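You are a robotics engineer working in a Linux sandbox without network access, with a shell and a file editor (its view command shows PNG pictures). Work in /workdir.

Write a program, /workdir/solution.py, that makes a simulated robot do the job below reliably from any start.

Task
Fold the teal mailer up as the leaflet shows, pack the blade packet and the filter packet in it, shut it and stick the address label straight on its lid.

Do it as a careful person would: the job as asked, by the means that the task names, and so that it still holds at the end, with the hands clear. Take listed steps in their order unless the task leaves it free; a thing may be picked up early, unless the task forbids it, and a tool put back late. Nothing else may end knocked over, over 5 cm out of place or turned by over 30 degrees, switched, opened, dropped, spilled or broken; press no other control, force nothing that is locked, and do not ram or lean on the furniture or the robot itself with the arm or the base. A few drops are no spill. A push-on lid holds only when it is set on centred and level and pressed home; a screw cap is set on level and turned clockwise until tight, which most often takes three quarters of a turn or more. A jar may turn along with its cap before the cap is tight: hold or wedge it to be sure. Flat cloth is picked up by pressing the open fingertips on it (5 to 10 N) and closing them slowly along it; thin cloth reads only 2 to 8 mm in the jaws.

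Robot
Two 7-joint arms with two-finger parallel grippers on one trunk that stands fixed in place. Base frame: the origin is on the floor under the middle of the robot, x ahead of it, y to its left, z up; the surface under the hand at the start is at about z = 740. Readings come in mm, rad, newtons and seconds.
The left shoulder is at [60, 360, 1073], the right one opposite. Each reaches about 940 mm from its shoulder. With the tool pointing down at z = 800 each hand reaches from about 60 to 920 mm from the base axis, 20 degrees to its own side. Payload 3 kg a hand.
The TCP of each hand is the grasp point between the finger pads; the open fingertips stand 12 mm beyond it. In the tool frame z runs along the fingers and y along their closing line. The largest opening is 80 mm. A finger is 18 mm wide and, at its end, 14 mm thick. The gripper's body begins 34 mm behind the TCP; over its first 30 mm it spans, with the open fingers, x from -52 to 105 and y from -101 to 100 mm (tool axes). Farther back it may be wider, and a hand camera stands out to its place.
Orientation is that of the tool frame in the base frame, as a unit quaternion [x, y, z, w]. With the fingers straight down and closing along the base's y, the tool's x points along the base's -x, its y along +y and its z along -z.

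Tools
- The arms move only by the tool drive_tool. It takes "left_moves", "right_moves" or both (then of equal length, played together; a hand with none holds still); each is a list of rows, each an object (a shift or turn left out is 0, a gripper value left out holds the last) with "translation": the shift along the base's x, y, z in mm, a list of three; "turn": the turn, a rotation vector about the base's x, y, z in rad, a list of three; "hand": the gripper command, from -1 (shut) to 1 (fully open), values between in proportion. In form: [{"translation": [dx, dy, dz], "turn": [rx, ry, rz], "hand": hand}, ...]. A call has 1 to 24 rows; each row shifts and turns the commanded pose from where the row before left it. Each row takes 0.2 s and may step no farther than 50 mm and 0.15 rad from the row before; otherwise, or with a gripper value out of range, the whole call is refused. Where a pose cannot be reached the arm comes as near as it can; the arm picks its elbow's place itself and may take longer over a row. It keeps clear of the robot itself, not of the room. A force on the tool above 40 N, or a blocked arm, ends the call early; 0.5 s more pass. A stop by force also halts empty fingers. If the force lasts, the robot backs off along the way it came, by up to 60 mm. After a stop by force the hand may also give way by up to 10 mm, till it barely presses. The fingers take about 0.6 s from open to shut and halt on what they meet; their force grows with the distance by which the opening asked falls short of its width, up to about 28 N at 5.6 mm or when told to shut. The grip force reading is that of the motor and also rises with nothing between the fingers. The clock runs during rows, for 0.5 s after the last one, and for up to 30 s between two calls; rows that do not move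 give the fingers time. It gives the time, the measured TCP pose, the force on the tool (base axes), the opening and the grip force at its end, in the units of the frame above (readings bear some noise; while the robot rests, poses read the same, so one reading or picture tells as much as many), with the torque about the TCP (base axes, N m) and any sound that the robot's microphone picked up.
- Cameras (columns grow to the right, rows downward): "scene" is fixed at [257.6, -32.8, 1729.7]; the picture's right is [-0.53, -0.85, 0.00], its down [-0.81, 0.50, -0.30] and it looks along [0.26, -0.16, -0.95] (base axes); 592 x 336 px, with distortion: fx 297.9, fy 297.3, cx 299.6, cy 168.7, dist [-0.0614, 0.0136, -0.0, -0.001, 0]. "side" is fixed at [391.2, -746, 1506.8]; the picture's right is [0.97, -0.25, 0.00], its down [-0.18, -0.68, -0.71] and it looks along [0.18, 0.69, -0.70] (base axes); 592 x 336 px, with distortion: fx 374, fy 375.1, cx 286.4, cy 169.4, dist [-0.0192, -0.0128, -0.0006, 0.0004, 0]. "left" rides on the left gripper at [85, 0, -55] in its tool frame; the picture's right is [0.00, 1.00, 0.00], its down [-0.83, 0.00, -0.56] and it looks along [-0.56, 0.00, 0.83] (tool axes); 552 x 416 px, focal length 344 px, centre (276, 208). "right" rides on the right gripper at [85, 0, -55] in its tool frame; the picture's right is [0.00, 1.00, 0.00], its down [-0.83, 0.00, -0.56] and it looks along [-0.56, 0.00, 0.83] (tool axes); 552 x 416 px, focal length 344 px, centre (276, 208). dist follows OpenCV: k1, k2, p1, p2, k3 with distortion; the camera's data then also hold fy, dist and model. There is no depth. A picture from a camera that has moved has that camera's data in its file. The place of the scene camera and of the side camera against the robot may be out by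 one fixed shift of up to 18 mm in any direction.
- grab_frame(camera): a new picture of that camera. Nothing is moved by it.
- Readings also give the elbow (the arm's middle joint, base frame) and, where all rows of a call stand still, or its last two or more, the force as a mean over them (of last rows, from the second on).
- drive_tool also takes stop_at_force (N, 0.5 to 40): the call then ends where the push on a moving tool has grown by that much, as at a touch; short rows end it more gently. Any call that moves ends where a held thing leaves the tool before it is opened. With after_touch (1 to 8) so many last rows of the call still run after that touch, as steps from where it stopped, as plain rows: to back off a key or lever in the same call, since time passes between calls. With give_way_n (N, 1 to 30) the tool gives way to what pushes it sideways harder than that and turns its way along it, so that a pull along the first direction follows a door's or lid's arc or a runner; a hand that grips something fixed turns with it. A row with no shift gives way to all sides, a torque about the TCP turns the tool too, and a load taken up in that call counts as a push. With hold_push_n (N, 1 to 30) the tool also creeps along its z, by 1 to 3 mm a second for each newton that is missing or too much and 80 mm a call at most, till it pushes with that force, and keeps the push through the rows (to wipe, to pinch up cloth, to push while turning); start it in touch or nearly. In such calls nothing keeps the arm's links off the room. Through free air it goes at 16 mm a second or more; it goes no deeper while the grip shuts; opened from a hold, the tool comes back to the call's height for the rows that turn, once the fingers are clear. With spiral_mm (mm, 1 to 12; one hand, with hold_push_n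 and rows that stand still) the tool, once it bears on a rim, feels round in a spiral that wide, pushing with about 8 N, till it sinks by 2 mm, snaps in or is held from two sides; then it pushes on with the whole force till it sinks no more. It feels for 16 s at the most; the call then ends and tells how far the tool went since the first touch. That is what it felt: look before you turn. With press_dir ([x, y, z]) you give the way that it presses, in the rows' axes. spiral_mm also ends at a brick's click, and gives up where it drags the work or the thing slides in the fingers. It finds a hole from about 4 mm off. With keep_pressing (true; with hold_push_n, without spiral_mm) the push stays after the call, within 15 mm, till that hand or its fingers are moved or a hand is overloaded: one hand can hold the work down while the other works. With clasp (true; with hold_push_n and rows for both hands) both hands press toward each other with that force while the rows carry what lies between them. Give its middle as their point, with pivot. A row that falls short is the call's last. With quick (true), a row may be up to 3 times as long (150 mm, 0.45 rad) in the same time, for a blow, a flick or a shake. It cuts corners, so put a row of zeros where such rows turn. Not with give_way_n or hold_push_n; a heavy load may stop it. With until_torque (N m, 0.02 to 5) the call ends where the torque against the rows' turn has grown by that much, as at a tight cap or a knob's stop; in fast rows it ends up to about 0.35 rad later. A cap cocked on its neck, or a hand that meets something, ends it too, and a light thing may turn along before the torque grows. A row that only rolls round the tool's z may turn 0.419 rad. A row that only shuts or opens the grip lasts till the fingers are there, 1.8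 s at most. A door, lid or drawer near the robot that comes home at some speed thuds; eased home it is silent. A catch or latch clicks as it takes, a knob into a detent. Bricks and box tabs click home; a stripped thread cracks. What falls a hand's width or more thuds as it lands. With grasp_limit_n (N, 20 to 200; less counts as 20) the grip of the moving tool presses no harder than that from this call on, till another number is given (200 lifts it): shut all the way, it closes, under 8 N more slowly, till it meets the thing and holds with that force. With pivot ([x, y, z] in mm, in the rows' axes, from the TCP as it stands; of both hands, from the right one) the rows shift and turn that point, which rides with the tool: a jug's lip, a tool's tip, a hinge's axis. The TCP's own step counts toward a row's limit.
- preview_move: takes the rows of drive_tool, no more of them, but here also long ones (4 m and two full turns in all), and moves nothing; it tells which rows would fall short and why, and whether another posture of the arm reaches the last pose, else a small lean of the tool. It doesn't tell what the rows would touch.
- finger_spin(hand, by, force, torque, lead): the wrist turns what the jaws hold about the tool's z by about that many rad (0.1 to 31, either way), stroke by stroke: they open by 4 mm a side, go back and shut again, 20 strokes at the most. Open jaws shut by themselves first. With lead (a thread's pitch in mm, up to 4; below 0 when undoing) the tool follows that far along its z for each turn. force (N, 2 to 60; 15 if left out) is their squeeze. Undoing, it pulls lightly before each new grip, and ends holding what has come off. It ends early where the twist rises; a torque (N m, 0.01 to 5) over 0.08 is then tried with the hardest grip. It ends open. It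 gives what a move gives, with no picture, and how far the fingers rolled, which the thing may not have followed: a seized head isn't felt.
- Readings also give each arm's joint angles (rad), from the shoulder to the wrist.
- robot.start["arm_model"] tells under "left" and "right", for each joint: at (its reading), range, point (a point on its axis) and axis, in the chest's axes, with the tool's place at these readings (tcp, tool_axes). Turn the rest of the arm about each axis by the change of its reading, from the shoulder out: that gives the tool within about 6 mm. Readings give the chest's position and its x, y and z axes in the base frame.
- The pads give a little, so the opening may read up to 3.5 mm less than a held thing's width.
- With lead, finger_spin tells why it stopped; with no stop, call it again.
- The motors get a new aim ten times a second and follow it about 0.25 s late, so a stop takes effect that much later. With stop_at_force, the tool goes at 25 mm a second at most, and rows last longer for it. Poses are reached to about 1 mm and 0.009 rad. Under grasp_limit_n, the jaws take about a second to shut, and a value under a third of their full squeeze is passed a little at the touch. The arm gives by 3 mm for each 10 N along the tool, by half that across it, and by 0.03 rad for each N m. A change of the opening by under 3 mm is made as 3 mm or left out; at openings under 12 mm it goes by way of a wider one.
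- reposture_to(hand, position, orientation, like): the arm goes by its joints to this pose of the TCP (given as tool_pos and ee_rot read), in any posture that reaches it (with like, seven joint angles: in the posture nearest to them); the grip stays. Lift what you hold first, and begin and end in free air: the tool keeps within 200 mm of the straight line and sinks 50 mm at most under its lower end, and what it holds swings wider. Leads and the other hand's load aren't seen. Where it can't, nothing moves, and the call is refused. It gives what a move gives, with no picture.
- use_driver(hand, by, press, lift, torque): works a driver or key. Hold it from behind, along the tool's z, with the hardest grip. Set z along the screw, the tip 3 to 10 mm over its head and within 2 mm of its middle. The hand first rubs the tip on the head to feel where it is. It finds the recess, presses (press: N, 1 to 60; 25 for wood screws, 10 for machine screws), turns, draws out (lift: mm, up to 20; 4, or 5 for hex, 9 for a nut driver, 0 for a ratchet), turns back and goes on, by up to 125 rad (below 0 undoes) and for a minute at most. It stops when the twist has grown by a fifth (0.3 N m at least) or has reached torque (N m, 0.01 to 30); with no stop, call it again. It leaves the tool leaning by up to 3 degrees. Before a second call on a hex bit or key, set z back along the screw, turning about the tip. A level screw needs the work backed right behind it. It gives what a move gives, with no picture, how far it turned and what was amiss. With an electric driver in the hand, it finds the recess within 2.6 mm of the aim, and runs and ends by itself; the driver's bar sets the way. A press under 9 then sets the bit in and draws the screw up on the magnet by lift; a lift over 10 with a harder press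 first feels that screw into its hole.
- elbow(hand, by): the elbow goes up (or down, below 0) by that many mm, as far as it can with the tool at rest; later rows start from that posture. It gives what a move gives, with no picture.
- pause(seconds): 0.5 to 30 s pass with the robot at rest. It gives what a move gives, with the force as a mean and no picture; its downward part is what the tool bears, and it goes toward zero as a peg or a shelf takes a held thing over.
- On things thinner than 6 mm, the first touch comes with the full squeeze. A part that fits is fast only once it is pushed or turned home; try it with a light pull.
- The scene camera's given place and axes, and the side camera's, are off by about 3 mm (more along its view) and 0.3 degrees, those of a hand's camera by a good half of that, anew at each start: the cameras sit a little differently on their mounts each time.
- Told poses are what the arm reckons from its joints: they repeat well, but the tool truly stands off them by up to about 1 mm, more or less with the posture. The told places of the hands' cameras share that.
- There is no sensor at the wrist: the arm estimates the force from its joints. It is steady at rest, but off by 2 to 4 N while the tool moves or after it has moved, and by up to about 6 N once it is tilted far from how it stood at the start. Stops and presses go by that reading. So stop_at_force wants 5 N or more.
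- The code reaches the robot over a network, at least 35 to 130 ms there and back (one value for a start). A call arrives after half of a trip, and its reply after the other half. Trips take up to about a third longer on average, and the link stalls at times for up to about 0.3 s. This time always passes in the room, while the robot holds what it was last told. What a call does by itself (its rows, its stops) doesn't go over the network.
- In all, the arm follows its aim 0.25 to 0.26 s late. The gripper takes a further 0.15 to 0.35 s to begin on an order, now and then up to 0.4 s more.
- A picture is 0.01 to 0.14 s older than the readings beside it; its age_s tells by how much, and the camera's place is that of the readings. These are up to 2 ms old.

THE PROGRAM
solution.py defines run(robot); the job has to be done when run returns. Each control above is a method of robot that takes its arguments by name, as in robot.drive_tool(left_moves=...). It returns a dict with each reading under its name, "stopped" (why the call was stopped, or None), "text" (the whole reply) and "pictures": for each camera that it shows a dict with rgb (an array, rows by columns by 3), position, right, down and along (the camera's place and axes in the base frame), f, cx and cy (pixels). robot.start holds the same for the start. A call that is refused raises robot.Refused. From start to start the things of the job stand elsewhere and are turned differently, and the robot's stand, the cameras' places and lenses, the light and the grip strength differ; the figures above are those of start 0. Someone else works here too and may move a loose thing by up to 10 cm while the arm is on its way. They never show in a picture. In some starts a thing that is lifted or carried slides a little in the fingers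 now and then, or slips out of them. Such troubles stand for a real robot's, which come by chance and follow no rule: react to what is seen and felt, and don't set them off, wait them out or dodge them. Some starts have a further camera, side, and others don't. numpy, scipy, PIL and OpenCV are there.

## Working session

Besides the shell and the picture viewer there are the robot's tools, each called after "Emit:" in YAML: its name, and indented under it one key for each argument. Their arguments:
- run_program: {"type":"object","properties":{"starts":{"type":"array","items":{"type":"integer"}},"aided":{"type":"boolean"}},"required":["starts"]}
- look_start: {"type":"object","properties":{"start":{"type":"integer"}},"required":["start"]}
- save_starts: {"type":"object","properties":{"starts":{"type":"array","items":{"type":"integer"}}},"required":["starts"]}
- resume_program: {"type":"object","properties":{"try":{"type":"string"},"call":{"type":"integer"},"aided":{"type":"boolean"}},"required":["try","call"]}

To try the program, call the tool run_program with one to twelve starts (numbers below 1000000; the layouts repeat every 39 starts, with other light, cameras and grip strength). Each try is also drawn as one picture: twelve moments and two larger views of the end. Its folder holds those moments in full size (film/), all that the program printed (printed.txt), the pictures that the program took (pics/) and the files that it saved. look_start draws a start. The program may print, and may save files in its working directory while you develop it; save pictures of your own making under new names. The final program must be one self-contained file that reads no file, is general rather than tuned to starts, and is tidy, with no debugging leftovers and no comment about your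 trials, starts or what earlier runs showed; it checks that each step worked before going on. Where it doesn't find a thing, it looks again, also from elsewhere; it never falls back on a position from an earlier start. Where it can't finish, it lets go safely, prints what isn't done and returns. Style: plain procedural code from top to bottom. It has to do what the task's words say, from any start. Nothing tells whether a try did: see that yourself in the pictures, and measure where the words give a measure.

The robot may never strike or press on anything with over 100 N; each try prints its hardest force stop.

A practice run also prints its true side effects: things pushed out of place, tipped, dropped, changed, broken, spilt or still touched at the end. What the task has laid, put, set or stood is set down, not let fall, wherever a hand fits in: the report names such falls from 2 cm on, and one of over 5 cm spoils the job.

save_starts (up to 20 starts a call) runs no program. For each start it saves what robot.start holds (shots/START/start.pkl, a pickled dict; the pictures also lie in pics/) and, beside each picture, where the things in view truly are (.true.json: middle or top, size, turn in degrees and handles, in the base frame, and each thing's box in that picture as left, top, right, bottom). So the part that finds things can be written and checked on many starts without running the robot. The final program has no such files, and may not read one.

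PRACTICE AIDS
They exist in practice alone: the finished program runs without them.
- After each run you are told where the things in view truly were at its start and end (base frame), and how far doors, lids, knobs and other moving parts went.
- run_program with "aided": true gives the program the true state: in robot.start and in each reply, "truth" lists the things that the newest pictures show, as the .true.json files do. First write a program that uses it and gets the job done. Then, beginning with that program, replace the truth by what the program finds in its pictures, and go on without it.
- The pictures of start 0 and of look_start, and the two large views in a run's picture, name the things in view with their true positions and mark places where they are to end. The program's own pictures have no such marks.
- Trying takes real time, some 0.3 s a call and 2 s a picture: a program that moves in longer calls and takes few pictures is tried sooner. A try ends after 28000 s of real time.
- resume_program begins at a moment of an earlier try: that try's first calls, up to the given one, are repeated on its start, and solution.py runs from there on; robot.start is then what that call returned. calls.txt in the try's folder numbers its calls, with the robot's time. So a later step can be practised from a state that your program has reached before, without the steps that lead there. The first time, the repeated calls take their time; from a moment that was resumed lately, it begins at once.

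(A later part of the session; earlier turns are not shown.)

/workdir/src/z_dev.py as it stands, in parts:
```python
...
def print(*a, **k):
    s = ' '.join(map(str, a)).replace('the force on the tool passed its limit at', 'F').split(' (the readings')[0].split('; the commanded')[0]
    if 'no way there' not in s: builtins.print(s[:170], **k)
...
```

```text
truly, parts that move: teal mailer right front ear turns from 90 (shut) to 0 (open) degrees: -0 at the start, -53.8 to 151.9 on the way, 89.5 at the end; teal mailer right wall top turns from 90 (shut) to 0 (open) degrees: 0 at the start, 0 to 99.1 on the way, 89.2 at the end; teal mailer right outer wall turns from 90 (shut) to 0 (open) degrees: -0 at the start, -1.1 to 90.4 on the way, 89.5 at the end; teal mailer right inner wall turns from 90 (shut) to 0 (open) degrees: 0 at the start, 0 to 106.6 on the way, 90.1 at the end; teal mailer right back ear turns from 90 (shut) to 0 (open) degrees: 0 at the start, -1.1 to 135.3 on the way, 89.5 at the end; teal mailer front wall turns from 90 (shut) to 0 (open) degrees: 0 at the start, 0 to 153.4 on the way, 89.1 at the end; teal mailer left inner wall turns from 90 (shut) to 0 (open) degrees: 0 at the start, 0 to 108.5 on the way, 90.1 at the end; teal mailer left wall top turns from 90 (shut) to 0 (open) degrees: 0 at the start, 0 to 99.1 on the way, 89.2 at the end
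The mailer is folded, packed, shut and labelled.

start 996: the program ran to its end; ended at 1044 s after 541 calls; force stops 0; side effects: none; picture: runs/098_start996/film.png
truly, at the start (base frame, mm): teal mailer middle [502.0, -49.0, 741.0], turned -92.0 degrees; blade packet middle [590.0, 250.0, 748.0], turned -26.0 degrees; teal mailer inside top [506.0, -49.0, 743.0], turned -92.0 degrees; filter packet middle [743.0, 135.0, 748.0], turned -97.0 degrees; address label middle [601.0, -378.0, 815.0], turned -93.0 degrees; teal mailer right inner wall middle [495.0, -230.0, 741.0], turned to 0.0 degrees (shut 90.0, open 0.0); teal mailer right wall top middle [496.0, -198.0, 741.0], turned to 0.0 degrees (shut 90.0, open 0.0); teal mailer right back ear middle [579.0, -160.0, 741.0], turned to 0.0 degrees (shut 90.0, open 0.0); teal mailer right outer wall middle [497.0, -166.0, 741.0], turned to -0.0 degrees (shut 90.0, open 0.0); label feeder middle [646.0, -380.0, 777.0], turned -93.0 degrees; teal mailer left back ear middle [588.0, 57.0, 741.0], turned to 0.0 degrees (shut 90.0, open 0.0); teal mailer left lid wing middle [671.0, 43.0, 741.0], turned to 0.0 degrees (shut 90.0, open 0.0); yellow charging plug middle [674.0, 331.0, 746.0], turned -90.0 degrees; teal mailer left inner wall middle [509.0, 133.0, 741.0], turned to 0.0 degrees (shut 90.0, open 0.0); teal mailer right lid wing middle [663.0, -153.0, 741.0], turned to 0.0 degrees (shut 90.0, open 0.0); teal mailer left wall top middle [508.0, 101.0, 741.0], turned to 0.0 degrees (shut 90.0, open 0.0)
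truly, at the end (base frame, mm): teal mailer middle [536.0, -39.0, 741.0], turned 86.0 degrees; blade packet middle [505.0, -42.0, 751.0], turned -93.0 degrees; teal mailer inside top [532.0, -39.0, 743.0], turned 86.0 degrees; filter packet middle [547.0, -41.0, 751.0], turned -93.0 degrees; address label middle [535.0, -21.0, 799.0], turned -94.0 degrees; teal mailer left wall top middle [530.0, -125.0, 800.0], turned to 89.3 degrees (shut 90.0, open 0.0); teal mailer right wall top middle [541.0, 46.0, 799.0], turned to 93.3 degrees (shut 90.0, open 0.0); label feeder middle [646.0, -380.0, 777.0], turned -93.0 degrees; teal mailer left outer wall middle [530.0, -128.0, 771.0], turned to 89.5 degrees (shut 90.0, open 0.0); teal mailer right outer wall middle [542.0, 49.0, 771.0], turned to 89.5 degrees (shut 90.0, open 0.0); teal mailer left lid wing middle [530.0, -116.0, 776.0], turned to 91.1 degrees (shut 90.0, open 0.0); teal mailer right lid wing middle [540.0, 36.0, 776.0], turned to 93.2 degrees (shut 90.0, open 0.0); teal mailer left inner wall middle [530.0, -121.0, 771.0], turned to 90.0 degrees (shut 90.0, open 0.0); teal mailer left front ear middle [561.0, -126.0, 769.0], turned to 89.5 degrees (shut 90.0, open 0.0); teal mailer right back ear middle [512.0, 47.0, 769.0], turned to 89.5 degrees (shut 90.0, open 0.0); teal mailer right inner wall middle [541.0, 42.0, 771.0], turned to 86.0 degrees (shut 90.0, open 0.0)
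truly, parts that move: teal mailer right inner wall turns from 90 (shut) to 0 (open) degrees: 0 at the start, -0.3 to 106.3 on the way, 86 at the end; teal mailer right wall top turns from 90 (shut) to 0 (open) degrees: 0 at the start, -0.5 to 99.1 on the way, 93.3 at the end; teal mailer right back ear turns from 90 (shut) to 0 (open) degrees: 0 at the start, -0.7 to 135.1 on the way, 89.5 at the end; teal mailer right outer wall turns from 90 (shut) to 0 (open) degrees: -0 at the start, -1.9 to 90.5 on the way, 89.5 at the end; teal mailer left back ear turns from 90 (shut) to 0 (open) degrees: 0 at the start, -0.4 to 135 on the way, 89.5 at the end; teal mailer left lid wing turns from 90 (shut) to 0 (open) degrees: 0 at the start, 0 to 154 on the way, 91.1 at the end; teal mailer left inner wall turns from 90 (shut) to 0 (open) degrees: 0 at the start, 0 to 107.5 on the way, 90 at the end; teal mailer right lid wing turns from 90 (shut) to 0 (open) degrees: 0 at the start, 0 to 156.4 on the way, 93.2 at the end
The mailer is folded, packed, shut and labelled.

start 998: the program ran to its end; ended at 1069 s after 541 calls; force stops 0; side effects: none; picture: runs/098_start998/film.png
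truly, at the start (base frame, mm): teal mailer middle [630.0, -21.0, 741.0], turned 52.0 degrees; blade packet middle [664.0, 245.0, 748.0], turned -87.0 degrees; teal mailer inside top [626.0, -19.0, 743.0], turned 52.0 degrees; filter packet middle [853.0, 243.0, 748.0], turned 180.0 degrees; address label middle [696.0, -330.0, 815.0], turned -90.0 degrees; teal mailer left inner wall middle [519.0, -165.0, 741.0], turned to 0.0 degrees (shut 90.0, open 0.0); teal mailer left wall top middle [538.0, -140.0, 741.0], turned to 0.0 degrees (shut 90.0, open 0.0); teal mailer left outer wall middle [558.0, -115.0, 741.0], turned to -0.0 degrees (shut 90.0, open 0.0); teal mailer left back ear middle [499.0, -58.0, 741.0], turned to 0.0 degrees (shut 90.0, open 0.0); teal mailer left front ear middle [628.0, -157.0, 741.0], turned to -0.0 degrees (shut 90.0, open 0.0); teal mailer left lid wing middle [439.0, 1.0, 741.0], turned to 0.0 degrees (shut 90.0, open 0.0); teal mailer back wall middle [564.0, 29.0, 741.0], turned to -0.0 degrees (shut 90.0, open 0.0); teal mailer front wall middle [695.0, -72.0, 741.0], turned to 0.0 degrees (shut 90.0, open 0.0); teal mailer lid middle [499.0, 79.0, 741.0], turned to -0.0 degrees (shut 90.0, open 0.0); teal mailer right lid wing middle [559.0, 157.0, 741.0], turned to 0.0 degrees (shut 90.0, open 0.0); teal mailer right back ear middle [631.0, 114.0, 741.0], turned to 0.0 degrees (shut 90.0, open 0.0)
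truly, at the end (base frame, mm): teal mailer middle [535.0, -43.0, 741.0], turned 86.0 degrees; blade packet middle [507.0, -38.0, 751.0], turned -95.0 degrees; teal mailer inside top [531.0, -43.0, 743.0], turned 86.0 degrees; filter packet middle [549.0, -44.0, 751.0], turned -94.0 degrees; address label middle [535.0, -24.0, 799.0], turned -95.0 degrees; teal mailer left wall top middle [529.0, -128.0, 800.0], turned to 88.2 degrees (shut 90.0, open 0.0); teal mailer right wall top middle [541.0, 42.0, 800.0], turned to 89.3 degrees (shut 90.0, open 0.0); teal mailer left outer wall middle [529.0, -131.0, 771.0], turned to 89.5 degrees (shut 90.0, open 0.0); teal mailer left lid wing middle [529.0, -119.0, 776.0], turned to 92.2 degrees (shut 90.0, open 0.0); teal mailer right outer wall middle [542.0, 45.0, 771.0], turned to 89.5 degrees (shut 90.0, open 0.0); teal mailer left front ear middle [559.0, -130.0, 769.0], turned to 89.5 degrees (shut 90.0, open 0.0); teal mailer left inner wall middle [529.0, -124.0, 771.0], turned to 91.1 degrees (shut 90.0, open 0.0); teal mailer right lid wing middle [540.0, 33.0, 776.0], turned to 91.6 degrees (shut 90.0, open 0.0); teal mailer right inner wall middle [541.0, 38.0, 771.0], turned to 90.0 degrees (shut 90.0, open 0.0); teal mailer right back ear middle [512.0, 44.0, 769.0], turned to 89.5 degrees (shut 90.0, open 0.0); teal mailer left back ear middle [499.0, -126.0, 769.0], turned to 89.5 degrees (shut 90.0, open 0.0)
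truly, parts that move: teal mailer left inner wall turns from 90 (shut) to 0 (open) degrees: 0 at the start, 0 to 109.1 on the way, 91.1 at the end; teal mailer left wall top turns from 90 (shut) to 0 (open) degrees: 0 at the start, 0 to 99.2 on the way, 88.2 at the end; teal mailer left outer wall turns from 90 (shut) to 0 (open) degrees: -0 at the start, -0.1 to 90.4 on the way, 89.5 at the end; teal mailer left back ear turns from 90 (shut) to 0 (open) degrees: 0 at the start, -2.2 to 135.6 on the way, 89.5 at the end; teal mailer left front ear turns from 90 (shut) to 0 (open) degrees: -0 at the start, -50.8 to 150.7 on the way, 89.5 at the end; teal mailer left lid wing turns from 90 (shut) to 0 (open) degrees: 0 at the start, 0 to 155.5 on the way, 92.2 at the end; teal mailer back wall turns from 90 (shut) to 0 (open) degrees: -0 at the start, -0.1 to 135.6 on the way, 91.1 at the end; teal mailer front wall turns from 90 (shut) to 0 (open) degrees: 0 at the start, 0 to 152.5 on the way, 89.3 at the end
The mailer is folded, packed, shut and labelled.

start 1000: the program ran to its end; ended at 1010 s after 507 calls; force stops 0; side effects: none; picture: runs/098_start1000/film.png
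truly, at the start (base frame, mm): teal mailer middle [552.0, -112.0, 741.0], turned -86.0 degrees; blade packet middle [730.0, 208.0, 748.0], turned -145.0 degrees; teal mailer inside top [556.0, -112.0, 743.0], turned -86.0 degrees; filter packet middle [662.0, 96.0, 748.0], turned -153.0 degrees; address label middle [758.0, -436.0, 815.0], turned -58.0 degrees; teal mailer left inner wall middle [538.0, 69.0, 741.0], turned to 0.0 degrees (shut 90.0, open 0.0); teal mailer left wall top middle [540.0, 37.0, 741.0], turned to 0.0 degrees (shut 90.0, open 0.0); teal mailer left back ear middle [625.0, 2.0, 741.0], turned to 0.0 degrees (shut 90.0, open 0.0); teal mailer right inner wall middle [566.0, -293.0, 741.0], turned to 0.0 degrees (shut 90.0, open 0.0); teal mailer left outer wall middle [543.0, 5.0, 741.0], turned to -0.0 degrees (shut 90.0, open 0.0); teal mailer right wall top middle [564.0, -262.0, 741.0], turned to 0.0 degrees (shut 90.0, open 0.0); teal mailer left lid wing middle [709.0, -2.0, 741.0], turned to 0.0 degrees (shut 90.0, open 0.0); red charging lead middle [603.0, 305.0, 743.0]; yellow charging plug middle [724.0, 281.0, 746.0], turned -90.0 degrees; teal mailer right outer wall middle [561.0, -229.0, 741.0], turned to -0.0 degrees (shut 90.0, open 0.0); teal mailer right front ear middle [479.0, -227.0, 741.0], turned to -0.0 degrees (shut 90.0, open 0.0)
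truly, at the end (base frame, mm): teal mailer middle [549.0, -41.0, 741.0], turned 87.0 degrees; blade packet middle [520.0, -39.0, 751.0], turned 88.0 degrees; teal mailer inside top [545.0, -41.0, 743.0], turned 87.0 degrees; filter packet middle [560.0, -41.0, 751.0], turned -93.0 degrees; address label middle [546.0, -21.0, 799.0], turned -93.0 degrees; teal mailer left wall top middle [544.0, -126.0, 800.0], turned to 89.0 degrees (shut 90.0, open 0.0); teal mailer right wall top middle [553.0, 44.0, 800.0], turned to 88.6 degrees (shut 90.0, open 0.0); teal mailer left outer wall middle [544.0, -130.0, 771.0], turned to 89.5 degrees (shut 90.0, open 0.0); teal mailer left lid wing middle [544.0, -118.0, 776.0], turned to 90.0 degrees (shut 90.0, open 0.0); teal mailer right outer wall middle [553.0, 47.0, 771.0], turned to 89.5 degrees (shut 90.0, open 0.0); teal mailer right lid wing middle [552.0, 34.0, 776.0], turned to 94.0 degrees (shut 90.0, open 0.0); teal mailer left inner wall middle [544.0, -122.0, 771.0], turned to 90.3 degrees (shut 90.0, open 0.0); teal mailer left front ear middle [574.0, -128.0, 769.0], turned to 89.5 degrees (shut 90.0, open 0.0); teal mailer right inner wall middle [553.0, 40.0, 771.0], turned to 90.7 degrees (shut 90.0, open 0.0); teal mailer right back ear middle [524.0, 45.0, 769.0], turned to 89.5 degrees (shut 90.0, open 0.0); teal mailer left back ear middle [514.0, -125.0, 769.0], turned to 89.5 degrees (shut 90.0, open 0.0)
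truly, parts that move: teal mailer left inner wall turns from 90 (shut) to 0 (open) degrees: 0 at the start, 0 to 108.4 on the way, 90.3 at the end; teal mailer left wall top turns from 90 (shut) to 0 (open) degrees: 0 at the start, 0 to 99 on the way, 89 at the end; teal mailer left back ear turns from 90 (shut) to 0 (open) degrees: 0 at the start, -0.2 to 135.5 on the way, 89.5 at the end; teal mailer right inner wall turns from 90 (shut) to 0 (open) degrees: 0 at the start, -0.4 to 109.7 on the way, 90.7 at the end; teal mailer left outer wall turns from 90 (shut) to 0 (open) degrees: -0 at the start, -0 to 90.4 on the way, 89.5 at the end; teal mailer right wall top turns from 90 (shut) to 0 (open) degrees: 0 at the start, -0.6 to 99.1 on the way, 88.6 at the end; teal mailer left lid wing turns from 90 (shut) to 0 (open) degrees: 0 at the start, 0 to 151.9 on the way, 90 at the end; teal mailer right outer wall turns from 90 (shut) to 0 (open) degrees: -0 at the start, -1.5 to 90.5 on the way, 89.5 at the end
The mailer is folded, packed, shut and labelled.

start 1004: the program ran to its end; ended at 1125 s after 531 calls; force stops 0; side effects: none; picture: runs/098_start1004/film.png
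truly, at the start (base frame, mm): teal mailer middle [429.0, -145.0, 741.0], turned -70.0 degrees; blade packet middle [509.0, 182.0, 748.0], turned -150.0 degrees; teal mailer inside top [433.0, -143.0, 743.0], turned -70.0 degrees; filter packet middle [738.0, 166.0, 748.0], turned -116.0 degrees; address label middle [458.0, -462.0, 815.0], turned -66.0 degrees; yellow charging plug middle [574.0, 281.0, 746.0], turned -90.0 degrees; label feeder middle [500.0, -444.0, 777.0], turned -66.0 degrees; teal mailer right inner wall middle [492.0, -315.0, 741.0], turned to 0.0 degrees (shut 90.0, open 0.0); teal mailer right wall top middle [481.0, -285.0, 741.0], turned to 0.0 degrees (shut 90.0, open 0.0); teal mailer left lid wing middle [550.0, 5.0, 741.0], turned to 0.0 degrees (shut 90.0, open 0.0); red charging lead middle [453.0, 305.0, 743.0]; yellow charging plug middle [574.0, 329.0, 746.0], turned -90.0 degrees; teal mailer right outer wall middle [470.0, -255.0, 741.0], turned to -0.0 degrees (shut 90.0, open 0.0); teal mailer right front ear middle [390.0, -275.0, 741.0], turned to -0.0 degrees (shut 90.0, open 0.0); teal mailer left back ear middle [468.0, -14.0, 741.0], turned to 0.0 degrees (shut 90.0, open 0.0); teal mailer right back ear middle [544.0, -218.0, 741.0], turned to 0.0 degrees (shut 90.0, open 0.0)
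truly, at the end (base frame, mm): teal mailer middle [527.0, -42.0, 741.0], turned 86.0 degrees; blade packet middle [497.0, -41.0, 751.0], turned 85.0 degrees; teal mailer inside top [523.0, -41.0, 743.0], turned 86.0 degrees; filter packet middle [540.0, -41.0, 751.0], turned -93.0 degrees; address label middle [525.0, -24.0, 799.0], turned -94.0 degrees; teal mailer left wall top middle [522.0, -127.0, 800.0], turned to 89.5 degrees (shut 90.0, open 0.0); teal mailer right wall top middle [533.0, 43.0, 800.0], turned to 89.1 degrees (shut 90.0, open 0.0); teal mailer left outer wall middle [522.0, -130.0, 771.0], turned to 89.5 degrees (shut 90.0, open 0.0); label feeder middle [500.0, -444.0, 777.0], turned -66.0 degrees; teal mailer left lid wing middle [522.0, -118.0, 776.0], turned to 91.8 degrees (shut 90.0, open 0.0); teal mailer right outer wall middle [533.0, 47.0, 771.0], turned to 89.5 degrees (shut 90.0, open 0.0); yellow charging plug middle [574.0, 281.0, 746.0], turned -90.0 degrees; teal mailer right lid wing middle [531.0, 34.0, 776.0], turned to 92.5 degrees (shut 90.0, open 0.0); teal mailer left front ear middle [552.0, -129.0, 769.0], turned to 89.5 degrees (shut 90.0, open 0.0); teal mailer left inner wall middle [522.0, -123.0, 771.0], turned to 89.8 degrees (shut 90.0, open 0.0); teal mailer right inner wall middle [532.0, 40.0, 771.0], turned to 90.2 degrees (shut 90.0, open 0.0)
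truly, parts that move: teal mailer right inner wall turns from 90 (shut) to 0 (open) degrees: 0 at the start, -0.3 to 109.6 on the way, 90.2 at the end; teal mailer right wall top turns from 90 (shut) to 0 (open) degrees: 0 at the start, -0.4 to 99.1 on the way, 89.1 at the end; teal mailer left lid wing turns from 90 (shut) to 0 (open) degrees: 0 at the start, 0 to 154.7 on the way, 91.8 at the end; teal mailer right outer wall turns from 90 (shut) to 0 (open) degrees: -0 at the start, -0.9 to 90.5 on the way, 89.5 at the end; teal mailer right front ear turns from 90 (shut) to 0 (open) degrees: -0 at the start, -52.8 to 149.9 on the way, 89.5 at the end; teal mailer left back ear turns from 90 (shut) to 0 (open) degrees: 0 at the start, -0.6 to 135.4 on the way, 89.5 at the end; teal mailer right back ear turns from 90 (shut) to 0 (open) degrees: 0 at the start, -0.1 to 135.7 on the way, 89.5 at the end; teal mailer front wall turns from 90 (shut) to 0 (open) degrees: 0 at the start, 0 to 153.1 on the way, 89.3 at the end
The mailer is folded, packed, shut and labelled.

start 1006: the program ran to its end; ended at 1071 s after 532 calls; force stops 0; side effects: none; picture: runs/098_start1006/film.png
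truly, at the start (base frame, mm): teal mailer middle [595.0, -122.0, 741.0], turned -90.0 degrees; blade packet middle [574.0, 214.0, 748.0], turned 47.0 degrees; teal mailer inside top [599.0, -122.0, 743.0], turned -90.0 degrees; filter packet middle [721.0, 181.0, 748.0], turned -72.0 degrees; address label middle [614.0, -404.0, 815.0], turned -94.0 degrees; teal mailer left inner wall middle [594.0, 59.0, 741.0], turned to 0.0 degrees (shut 90.0, open 0.0); teal mailer left wall top middle [594.0, 28.0, 741.0], turned to 0.0 degrees (shut 90.0, open 0.0); teal mailer right front ear middle [514.0, -231.0, 741.0], turned to -0.0 degrees (shut 90.0, open 0.0); red charging lead middle [603.0, 355.0, 743.0]; teal mailer left front ear middle [512.0, -14.0, 741.0], turned to -0.0 degrees (shut 90.0, open 0.0); teal mailer right wall top middle [596.0, -272.0, 741.0], turned to 0.0 degrees (shut 90.0, open 0.0); teal mailer right outer wall middle [595.0, -240.0, 741.0], turned to -0.0 degrees (shut 90.0, open 0.0); teal mailer left outer wall middle [594.0, -5.0, 741.0], turned to -0.0 degrees (shut 90.0, open 0.0); teal mailer right inner wall middle [596.0, -304.0, 741.0], turned to 0.0 degrees (shut 90.0, open 0.0); teal mailer front wall middle [512.0, -123.0, 741.0], turned to 0.0 degrees (shut 90.0, open 0.0); label feeder middle [659.0, -407.0, 777.0], turned -94.0 degrees
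truly, at the end (base frame, mm): teal mailer middle [540.0, -44.0, 741.0], turned 86.0 degrees; blade packet middle [512.0, -40.0, 751.0], turned 86.0 degrees; teal mailer inside top [536.0, -43.0, 743.0], turned 86.0 degrees; address label middle [540.0, -19.0, 799.0], turned -94.0 degrees; teal mailer left wall top middle [533.0, -129.0, 800.0], turned to 89.3 degrees (shut 90.0, open 0.0); teal mailer right wall top middle [546.0, 41.0, 800.0], turned to 89.2 degrees (shut 90.0, open 0.0); teal mailer left outer wall middle [533.0, -132.0, 771.0], turned to 89.5 degrees (shut 90.0, open 0.0); teal mailer left lid wing middle [533.0, -120.0, 776.0], turned to 92.1 degrees (shut 90.0, open 0.0); teal mailer left front ear middle [564.0, -131.0, 769.0], turned to 89.5 degrees (shut 90.0, open 0.0); teal mailer left inner wall middle [533.0, -125.0, 771.0], turned to 89.9 degrees (shut 90.0, open 0.0); teal mailer right outer wall middle [547.0, 45.0, 771.0], turned to 89.5 degrees (shut 90.0, open 0.0); teal mailer right lid wing middle [545.0, 33.0, 776.0], turned to 90.9 degrees (shut 90.0, open 0.0); teal mailer right back ear middle [517.0, 44.0, 769.0], turned to 89.5 degrees (shut 90.0, open 0.0); teal mailer right inner wall middle [546.0, 38.0, 771.0], turned to 90.1 degrees (shut 90.0, open 0.0); teal mailer left back ear middle [503.0, -126.0, 769.0], turned to 89.5 degrees (shut 90.0, open 0.0); teal mailer right front ear middle [577.0, 39.0, 769.0], turned to 89.5 degrees (shut 90.0, open 0.0)
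truly, parts that move: teal mailer left inner wall turns from 90 (shut) to 0 (open) degrees: 0 at the start, 0 to 108.8 on the way, 89.9 at the end; teal mailer left wall top turns from 90 (shut) to 0 (open) degrees: 0 at the start, 0 to 99.1 on the way, 89.3 at the end; teal mailer right front ear turns from 90 (shut) to 0 (open) degrees: -0 at the start, -53.9 to 150.3 on the way, 89.5 at the end; teal mailer left front ear turns from 90 (shut) to 0 (open) degrees: -0 at the start, -53.9 to 150.6 on the way, 89.5 at the end; teal mailer right wall top turns from 90 (shut) to 0 (open) degrees: 0 at the start, -0.6 to 98.4 on the way, 89.2 at the end; teal mailer right outer wall turns from 90 (shut) to 0 (open) degrees: -0 at the start, -2.1 to 90.4 on the way, 89.5 at the end; teal mailer left outer wall turns from 90 (shut) to 0 (open) degrees: -0 at the start, -0 to 90.5 on the way, 89.5 at the end; teal mailer right inner wall turns from 90 (shut) to 0 (open) degrees: 0 at the start, -0.4 to 105.9 on the way, 90.1 at the end
The mailer is folded, packed, shut and labelled.

start 1008: the program ran to its end; ended at 1067 s after 532 calls; force stops 0; side effects: none; picture: runs/098_start1008/film.png
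truly, at the start (base frame, mm): teal mailer middle [568.0, 103.0, 741.0], turned -92.0 degrees; blade packet middle [696.0, 380.0, 748.0], turned 156.0 degrees; teal mailer inside top [572.0, 103.0, 743.0], turned -92.0 degrees; filter packet middle [721.0, 280.0, 748.0], turned -122.0 degrees; address label middle [640.0, -256.0, 815.0], turned -54.0 degrees; teal mailer right front ear middle [483.0, -2.0, 741.0], turned to -0.0 degrees (shut 90.0, open 0.0); teal mailer right inner wall middle [561.0, -78.0, 741.0], turned to 0.0 degrees (shut 90.0, open 0.0); teal mailer right wall top middle [563.0, -47.0, 741.0], turned to 0.0 degrees (shut 90.0, open 0.0); teal mailer right outer wall middle [564.0, -14.0, 741.0], turned to -0.0 degrees (shut 90.0, open 0.0); teal mailer left inner wall middle [575.0, 285.0, 741.0], turned to 0.0 degrees (shut 90.0, open 0.0); red charging lead middle [603.0, 505.0, 743.0]; teal mailer left wall top middle [574.0, 253.0, 741.0], turned to 0.0 degrees (shut 90.0, open 0.0); teal mailer front wall middle [486.0, 106.0, 741.0], turned to 0.0 degrees (shut 90.0, open 0.0); teal mailer left outer wall middle [573.0, 221.0, 741.0], turned to -0.0 degrees (shut 90.0, open 0.0); teal mailer right back ear middle [646.0, -8.0, 741.0], turned to 0.0 degrees (shut 90.0, open 0.0); yellow charging plug middle [724.0, 481.0, 746.0], turned -90.0 degrees
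truly, at the end (base frame, mm): teal mailer middle [534.0, 24.0, 741.0], turned 86.0 degrees; blade packet middle [502.0, 26.0, 751.0], turned 87.0 degrees; teal mailer inside top [530.0, 24.0, 743.0], turned 86.0 degrees; filter packet middle [544.0, 24.0, 751.0], turned -93.0 degrees; address label middle [530.0, 44.0, 799.0], turned -93.0 degrees; teal mailer left wall top middle [528.0, -61.0, 800.0], turned to 88.0 degrees (shut 90.0, open 0.0); teal mailer right wall top middle [539.0, 109.0, 800.0], turned to 88.9 degrees (shut 90.0, open 0.0); label feeder middle [676.0, -229.0, 777.0], turned -54.0 degrees; teal mailer left outer wall middle [528.0, -65.0, 771.0], turned to 89.5 degrees (shut 90.0, open 0.0); teal mailer left lid wing middle [528.0, -53.0, 776.0], turned to 91.4 degrees (shut 90.0, open 0.0); teal mailer right outer wall middle [540.0, 112.0, 771.0], turned to 89.5 degrees (shut 90.0, open 0.0); teal mailer left inner wall middle [528.0, -58.0, 771.0], turned to 91.3 degrees (shut 90.0, open 0.0); teal mailer left front ear middle [559.0, -63.0, 769.0], turned to 89.5 degrees (shut 90.0, open 0.0); teal mailer right lid wing middle [538.0, 100.0, 776.0], turned to 91.7 degrees (shut 90.0, open 0.0); teal mailer right inner wall middle [539.0, 105.0, 771.0], turned to 90.4 degrees (shut 90.0, open 0.0); teal mailer right back ear middle [510.0, 111.0, 769.0], turned to 89.5 degrees (shut 90.0, open 0.0)
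truly, parts that move: teal mailer right front ear turns from 90 (shut) to 0 (open) degrees: -0 at the start, -49.1 to 148.4 on the way, 89.5 at the end; teal mailer right inner wall turns from 90 (shut) to 0 (open) degrees: 0 at the start, -0.1 to 103.8 on the way, 90.4 at the end; teal mailer right wall top turns from 90 (shut) to 0 (open) degrees: 0 at the start, -0.1 to 99.3 on the way, 88.9 at the end; teal mailer right outer wall turns from 90 (shut) to 0 (open) degrees: -0 at the start, -0.4 to 90.4 on the way, 89.5 at the end; teal mailer left inner wall turns from 90 (shut) to 0 (open) degrees: 0 at the start, 0 to 108.3 on the way, 91.3 at the end; teal mailer left wall top turns from 90 (shut) to 0 (open) degrees: 0 at the start, 0 to 98.3 on the way, 88 at the end; teal mailer front wall turns from 90 (shut) to 0 (open) degrees: 0 at the start, 0 to 152.1 on the way, 89.2 at the end; teal mailer left outer wall turns from 90 (shut) to 0 (open) degrees: -0 at the start, -0 to 90.5 on the way, 89.5 at the end
The mailer is folded, packed, shut and labelled.

start 1011: the program ran to its end; ended at 1103 s after 552 calls; force stops 0; side effects: none; picture: runs/098_start1011/film.png
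truly, at the start (base frame, mm): teal mailer middle [439.0, -127.0, 741.0], turned -111.0 degrees; blade packet middle [549.0, 205.0, 748.0], turned 154.0 degrees; teal mailer inside top [442.0, -129.0, 743.0], turned -111.0 degrees; filter packet middle [663.0, 175.0, 748.0], turned -29.0 degrees; address label middle [549.0, -392.0, 815.0], turned -101.0 degrees; label feeder middle [593.0, -400.0, 777.0], turned -101.0 degrees; teal mailer right back ear middle [475.0, -258.0, 741.0], turned to 0.0 degrees (shut 90.0, open 0.0); teal mailer right lid wing middle [557.0, -279.0, 741.0], turned to 0.0 degrees (shut 90.0, open 0.0); yellow charging plug middle [574.0, 331.0, 746.0], turned -90.0 degrees; teal mailer right inner wall middle [373.0, -297.0, 741.0], turned to 0.0 degrees (shut 90.0, open 0.0); teal mailer right wall top middle [384.0, -267.0, 741.0], turned to 0.0 degrees (shut 90.0, open 0.0); teal mailer right outer wall middle [396.0, -237.0, 741.0], turned to -0.0 degrees (shut 90.0, open 0.0); teal mailer left inner wall middle [504.0, 42.0, 741.0], turned to 0.0 degrees (shut 90.0, open 0.0); red charging lead middle [453.0, 355.0, 743.0]; yellow charging plug middle [574.0, 379.0, 746.0], turned -90.0 degrees; teal mailer lid middle [592.0, -187.0, 741.0], turned to -0.0 degrees (shut 90.0, open 0.0)
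truly, at the end (base frame, mm): teal mailer middle [530.0, -43.0, 741.0], turned 86.0 degrees; blade packet middle [502.0, -41.0, 751.0], turned 86.0 degrees; teal mailer inside top [526.0, -43.0, 743.0], turned 86.0 degrees; address label middle [531.0, -24.0, 799.0], turned -93.0 degrees; teal mailer left wall top middle [524.0, -128.0, 800.0], turned to 89.2 degrees (shut 90.0, open 0.0); teal mailer right wall top middle [535.0, 42.0, 800.0], turned to 89.6 degrees (shut 90.0, open 0.0); label feeder middle [593.0, -400.0, 777.0], turned -101.0 degrees; teal mailer left outer wall middle [524.0, -131.0, 771.0], turned to 89.5 degrees (shut 90.0, open 0.0); teal mailer right outer wall middle [536.0, 45.0, 771.0], turned to 89.5 degrees (shut 90.0, open 0.0); teal mailer left lid wing middle [524.0, -120.0, 776.0], turned to 90.0 degrees (shut 90.0, open 0.0); teal mailer right lid wing middle [534.0, 32.0, 776.0], turned to 94.0 degrees (shut 90.0, open 0.0); teal mailer left front ear middle [555.0, -130.0, 769.0], turned to 89.5 degrees (shut 90.0, open 0.0); teal mailer left inner wall middle [524.0, -124.0, 771.0], turned to 90.1 degrees (shut 90.0, open 0.0); teal mailer right inner wall middle [535.0, 38.0, 771.0], turned to 89.7 degrees (shut 90.0, open 0.0); teal mailer right back ear middle [506.0, 44.0, 769.0], turned to 89.5 degrees (shut 90.0, open 0.0); teal mailer left back ear middle [495.0, -126.0, 769.0], turned to 89.5 degrees (shut 90.0, open 0.0)
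truly, parts that move: teal mailer right back ear turns from 90 (shut) to 0 (open) degrees: 0 at the start, -1.1 to 135 on the way, 89.5 at the end; teal mailer right lid wing turns from 90 (shut) to 0 (open) degrees: 0 at the start, 0 to 157.7 on the way, 94 at the end; teal mailer right inner wall turns from 90 (shut) to 0 (open) degrees: 0 at the start, -0.2 to 109.9 on the way, 89.7 at the end; teal mailer right wall top turns from 90 (shut) to 0 (open) degrees: 0 at the start, -0.3 to 99.2 on the way, 89.6 at the end; teal mailer right outer wall turns from 90 (shut) to 0 (open) degrees: -0 at the start, -0.1 to 90.5 on the way, 89.5 at the end; teal mailer left inner wall turns from 90 (shut) to 0 (open) degrees: 0 at the start, 0 to 107.8 on the way, 90.1 at the end; teal mailer lid turns from 90 (shut) to 0 (open) degrees: -0 at the start, -133.1 to 91.5 on the way, 91.2 at the end; teal mailer back wall turns from 90 (shut) to 0 (open) degrees: -0 at the start, -0.1 to 136.3 on the way, 91.3 at the end
The mailer is folded, packed, shut and labelled.

start 1012: the program ran to its end; ended at 1022 s after 517 calls; force stops 0; side effects: none; picture: runs/098_start1012/film.png
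truly, at the start (base frame, mm): teal mailer middle [612.0, -98.0, 741.0], turned -57.0 degrees; blade packet middle [532.0, 211.0, 748.0], turned -75.0 degrees; teal mailer inside top [615.0, -96.0, 743.0], turned -57.0 degrees; filter packet middle [803.0, 149.0, 748.0], turned -179.0 degrees; address label middle [761.0, -477.0, 815.0], turned -78.0 degrees; teal mailer left back ear middle [622.0, 37.0, 741.0], turned to 0.0 degrees (shut 90.0, open 0.0); teal mailer left lid wing middle [698.0, 74.0, 741.0], turned to 0.0 degrees (shut 90.0, open 0.0); teal mailer left inner wall middle [514.0, 55.0, 741.0], turned to 0.0 degrees (shut 90.0, open 0.0); teal mailer left wall top middle [531.0, 28.0, 741.0], turned to 0.0 degrees (shut 90.0, open 0.0); red charging lead middle [603.0, 305.0, 743.0]; teal mailer left outer wall middle [548.0, 1.0, 741.0], turned to -0.0 degrees (shut 90.0, open 0.0); yellow charging plug middle [724.0, 281.0, 746.0], turned -90.0 degrees; teal mailer right front ear middle [602.0, -234.0, 741.0], turned to -0.0 degrees (shut 90.0, open 0.0); yellow charging plug middle [724.0, 329.0, 746.0], turned -90.0 degrees; teal mailer lid middle [750.0, -9.0, 741.0], turned to -0.0 degrees (shut 90.0, open 0.0); teal mailer right inner wall middle [710.0, -251.0, 741.0], turned to 0.0 degrees (shut 90.0, open 0.0)
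truly, at the end (base frame, mm): teal mailer middle [536.0, -42.0, 741.0], turned 86.0 degrees; blade packet middle [505.0, -37.0, 751.0], turned -93.0 degrees; teal mailer inside top [532.0, -42.0, 743.0], turned 86.0 degrees; filter packet middle [551.0, -40.0, 751.0], turned -93.0 degrees; address label middle [533.0, -24.0, 799.0], turned -93.0 degrees; teal mailer left wall top middle [530.0, -127.0, 800.0], turned to 88.4 degrees (shut 90.0, open 0.0); teal mailer right wall top middle [542.0, 43.0, 800.0], turned to 89.3 degrees (shut 90.0, open 0.0); teal mailer left outer wall middle [530.0, -130.0, 771.0], turned to 89.5 degrees (shut 90.0, open 0.0); teal mailer left lid wing middle [530.0, -118.0, 776.0], turned to 92.0 degrees (shut 90.0, open 0.0); teal mailer right outer wall middle [542.0, 46.0, 771.0], turned to 89.5 degrees (shut 90.0, open 0.0); teal mailer right lid wing middle [540.0, 35.0, 776.0], turned to 90.5 degrees (shut 90.0, open 0.0); teal mailer left front ear middle [561.0, -129.0, 769.0], turned to 89.5 degrees (shut 90.0, open 0.0); teal mailer left inner wall middle [530.0, -123.0, 771.0], turned to 90.9 degrees (shut 90.0, open 0.0); teal mailer right inner wall middle [541.0, 39.0, 771.0], turned to 90.0 degrees (shut 90.0, open 0.0); teal mailer right back ear middle [512.0, 45.0, 769.0], turned to 89.5 degrees (shut 90.0, open 0.0); teal mailer left back ear middle [500.0, -125.0, 769.0], turned to 89.5 degrees (shut 90.0, open 0.0)
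truly, parts that move: teal mailer left back ear turns from 90 (shut) to 0 (open) degrees: 0 at the start, -0.3 to 135.7 on the way, 89.5 at the end; teal mailer left lid wing turns from 90 (shut) to 0 (open) degrees: 0 at the start, 0 to 155.6 on the way, 92 at the end; teal mailer left inner wall turns from 90 (shut) to 0 (open) degrees: 0 at the start, 0 to 109.6 on the way, 90.9 at the end; teal mailer left wall top turns from 90 (shut) to 0 (open) degrees: 0 at the start, 0 to 99.1 on the way, 88.4 at the end; teal mailer left outer wall turns from 90 (shut) to 0 (open) degrees: -0 at the start, -0 to 90.5 on the way, 89.5 at the end; teal mailer right front ear turns from 90 (shut) to 0 (open) degrees: -0 at the start, -39.6 to 150.3 on the way, 89.5 at the end; teal mailer lid turns from 90 (shut) to 0 (open) degrees: -0 at the start, -131.7 to 91.5 on the way, 91.2 at the end; teal mailer right inner wall turns from 90 (shut) to 0 (open) degrees: 0 at the start, -0.1 to 107.3 on the way, 90 at the end
Trying from elsewhere: reposture_to was refused: it found no way there; nothing moved
Trying from elsewhere: reposture_to was refused: it found no way there; nothing moved
The mailer is folded, packed, shut and labelled.

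start 1013: the program ran to its end; ended at 1092 s after 554 calls; force stops 0; side effects: none; picture: runs/098_start1013/film.png
truly, at the start (base frame, mm): teal mailer middle [521.0, -141.0, 741.0], turned -77.0 degrees; blade packet middle [708.0, 123.0, 748.0], turned -109.0 degrees; teal mailer inside top [525.0, -140.0, 743.0], turned -77.0 degrees; filter packet middle [555.0, 105.0, 748.0], turned 113.0 degrees; address label middle [655.0, -330.0, 815.0], turned -88.0 degrees; teal mailer right front ear middle [466.0, -265.0, 741.0], turned to -0.0 degrees (shut 90.0, open 0.0); teal mailer left inner wall middle [480.0, 36.0, 741.0], turned to 0.0 degrees (shut 90.0, open 0.0); teal mailer left wall top middle [487.0, 5.0, 741.0], turned to 0.0 degrees (shut 90.0, open 0.0); teal mailer right wall top middle [555.0, -287.0, 741.0], turned to 0.0 degrees (shut 90.0, open 0.0); teal mailer right inner wall middle [562.0, -318.0, 741.0], turned to 0.0 degrees (shut 90.0, open 0.0); teal mailer right outer wall middle [548.0, -255.0, 741.0], turned to -0.0 degrees (shut 90.0, open 0.0); teal mailer left outer wall middle [494.0, -26.0, 741.0], turned to -0.0 degrees (shut 90.0, open 0.0); teal mailer left back ear middle [576.0, -16.0, 741.0], turned to 0.0 degrees (shut 90.0, open 0.0); teal mailer front wall middle [440.0, -159.0, 741.0], turned to 0.0 degrees (shut 90.0, open 0.0); teal mailer left front ear middle [417.0, -53.0, 741.0], turned to -0.0 degrees (shut 90.0, open 0.0); teal mailer right back ear middle [625.0, -228.0, 741.0], turned to 0.0 degrees (shut 90.0, open 0.0)
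truly, at the end (base frame, mm): teal mailer middle [534.0, -41.0, 741.0], turned 87.0 degrees; blade packet middle [504.0, -37.0, 751.0], turned -93.0 degrees; teal mailer inside top [530.0, -40.0, 743.0], turned 87.0 degrees; filter packet middle [549.0, -41.0, 751.0], turned 87.0 degrees; address label middle [532.0, -22.0, 799.0], turned -93.0 degrees; teal mailer right wall top middle [539.0, 44.0, 800.0], turned to 89.2 degrees (shut 90.0, open 0.0); teal mailer left wall top middle [529.0, -126.0, 800.0], turned to 89.8 degrees (shut 90.0, open 0.0); teal mailer right outer wall middle [539.0, 48.0, 771.0], turned to 89.5 degrees (shut 90.0, open 0.0); teal mailer left outer wall middle [529.0, -129.0, 771.0], turned to 89.5 degrees (shut 90.0, open 0.0); teal mailer right lid wing middle [538.0, 35.0, 776.0], turned to 92.7 degrees (shut 90.0, open 0.0); teal mailer left lid wing middle [529.0, -117.0, 776.0], turned to 91.1 degrees (shut 90.0, open 0.0); teal mailer right inner wall middle [539.0, 41.0, 771.0], turned to 90.0 degrees (shut 90.0, open 0.0); teal mailer left front ear middle [560.0, -127.0, 769.0], turned to 89.5 degrees (shut 90.0, open 0.0); teal mailer left inner wall middle [529.0, -122.0, 771.0], turned to 89.5 degrees (shut 90.0, open 0.0); teal mailer right back ear middle [509.0, 46.0, 769.0], turned to 89.5 degrees (shut 90.0, open 0.0); teal mailer right front ear middle [570.0, 43.0, 769.0], turned to 89.5 degrees (shut 90.0, open 0.0)
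truly, parts that move: teal mailer right front ear turns from 90 (shut) to 0 (open) degrees: -0 at the start, -59.2 to 149.7 on the way, 89.5 at the end; teal mailer left inner wall turns from 90 (shut) to 0 (open) degrees: 0 at the start, 0 to 108.4 on the way, 89.5 at the end; teal mailer left wall top turns from 90 (shut) to 0 (open) degrees: 0 at the start, 0 to 98.5 on the way, 89.8 at the end; teal mailer right wall top turns from 90 (shut) to 0 (open) degrees: 0 at the start, -0.1 to 99.1 on the way, 89.2 at the end; teal mailer right inner wall turns from 90 (shut) to 0 (open) degrees: 0 at the start, -0.1 to 109.6 on the way, 90 at the end; teal mailer right outer wall turns from 90 (shut) to 0 (open) degrees: -0 at the start, -1.2 to 90.4 on the way, 89.5 at the end; teal mailer left outer wall turns from 90 (shut) to 0 (open) degrees: -0 at the start, -0 to 90.4 on the way, 89.5 at the end; teal mailer left back ear turns from 90 (shut) to 0 (open) degrees: 0 at the start, -1.2 to 134.9 on the way, 89.5 at the end
The mailer is folded, packed, shut and labelled.
```

```bash
cd /workdir && python - <<'E'
import glob, os
from PIL import Image
W=Image.new('RGB',(4*368,4*277))
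for k,s in enumerate((1006,1011)):
    f=sorted(glob.glob('runs/098_start%d/pics/*_left.png'%s))[-8:]
    print([os.path.basename(x) for x in f])
    for i,x in enumerate(f): W.paste(Image.open(x).resize((368,277)),((i%4)*368,(k*2+i//4)*277))
W.save('/tmp/v.png')
E
cmp solution.py out/final_097.py && cmp solution.py runs/098_start1013/solution.py && echo same
```

```text
['450_left.png', '454_left.png', '456_left.png', '472_left.png', '509_left.png', '527_left.png', '540_left.png', '586_left.png']
['470_left.png', '474_left.png', '477_left.png', '493_left.png', '530_left.png', '547_left.png', '561_left.png', '607_left.png']
same
```

View /tmp/v.png

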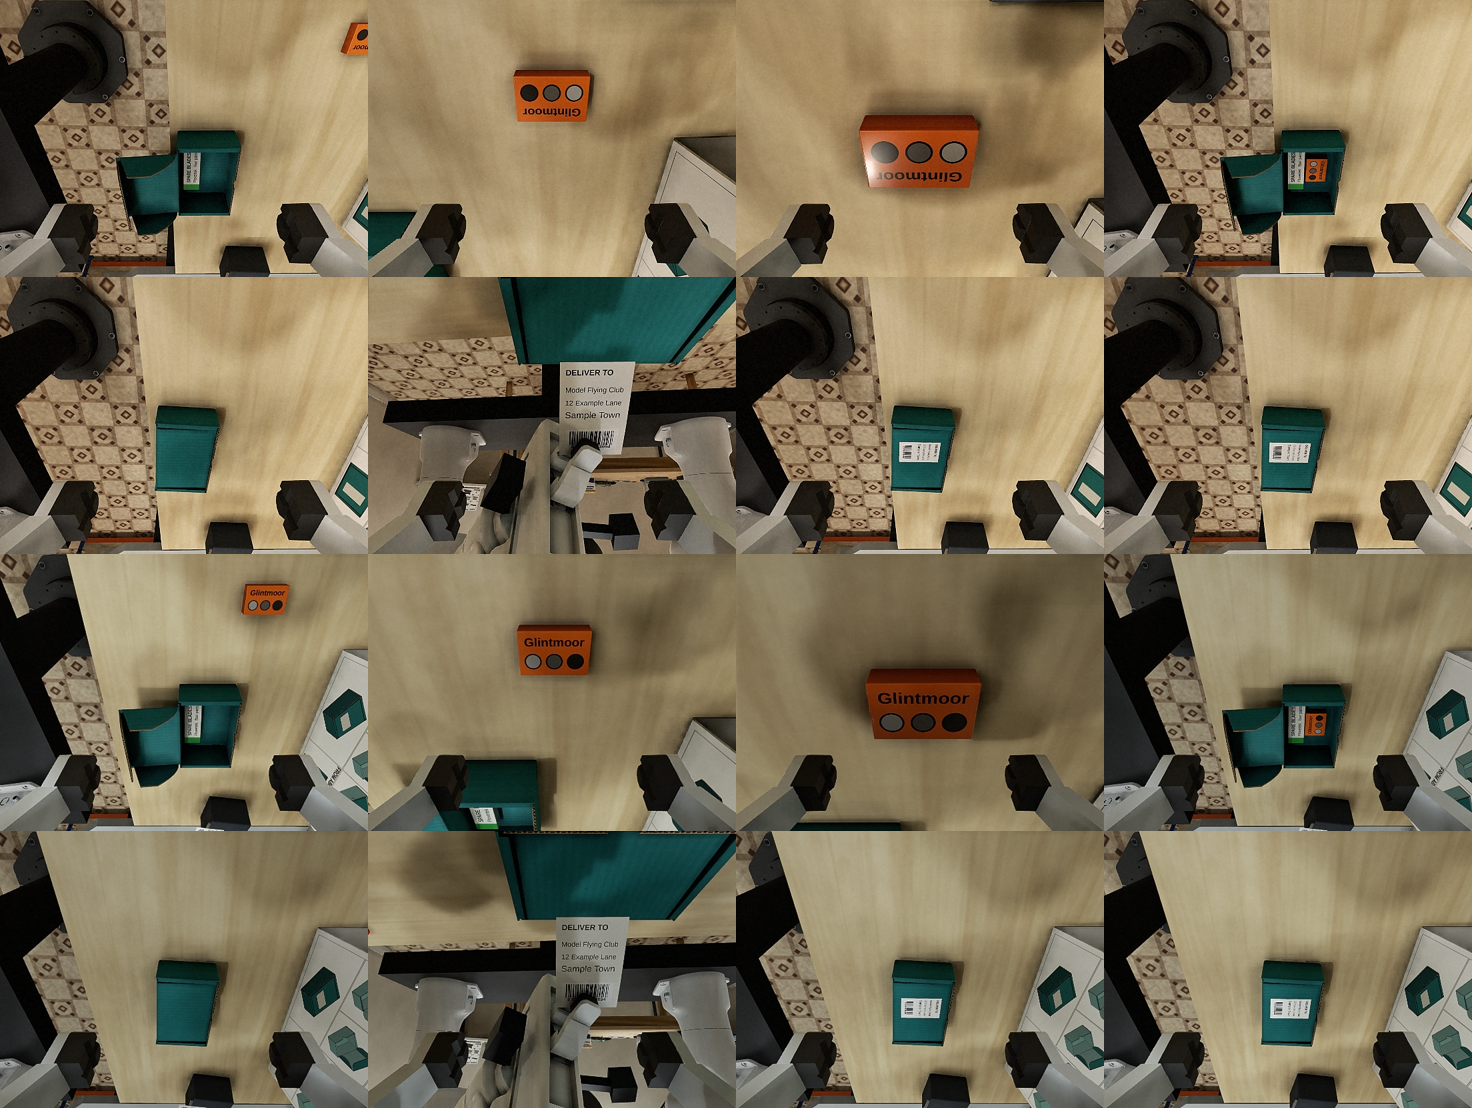

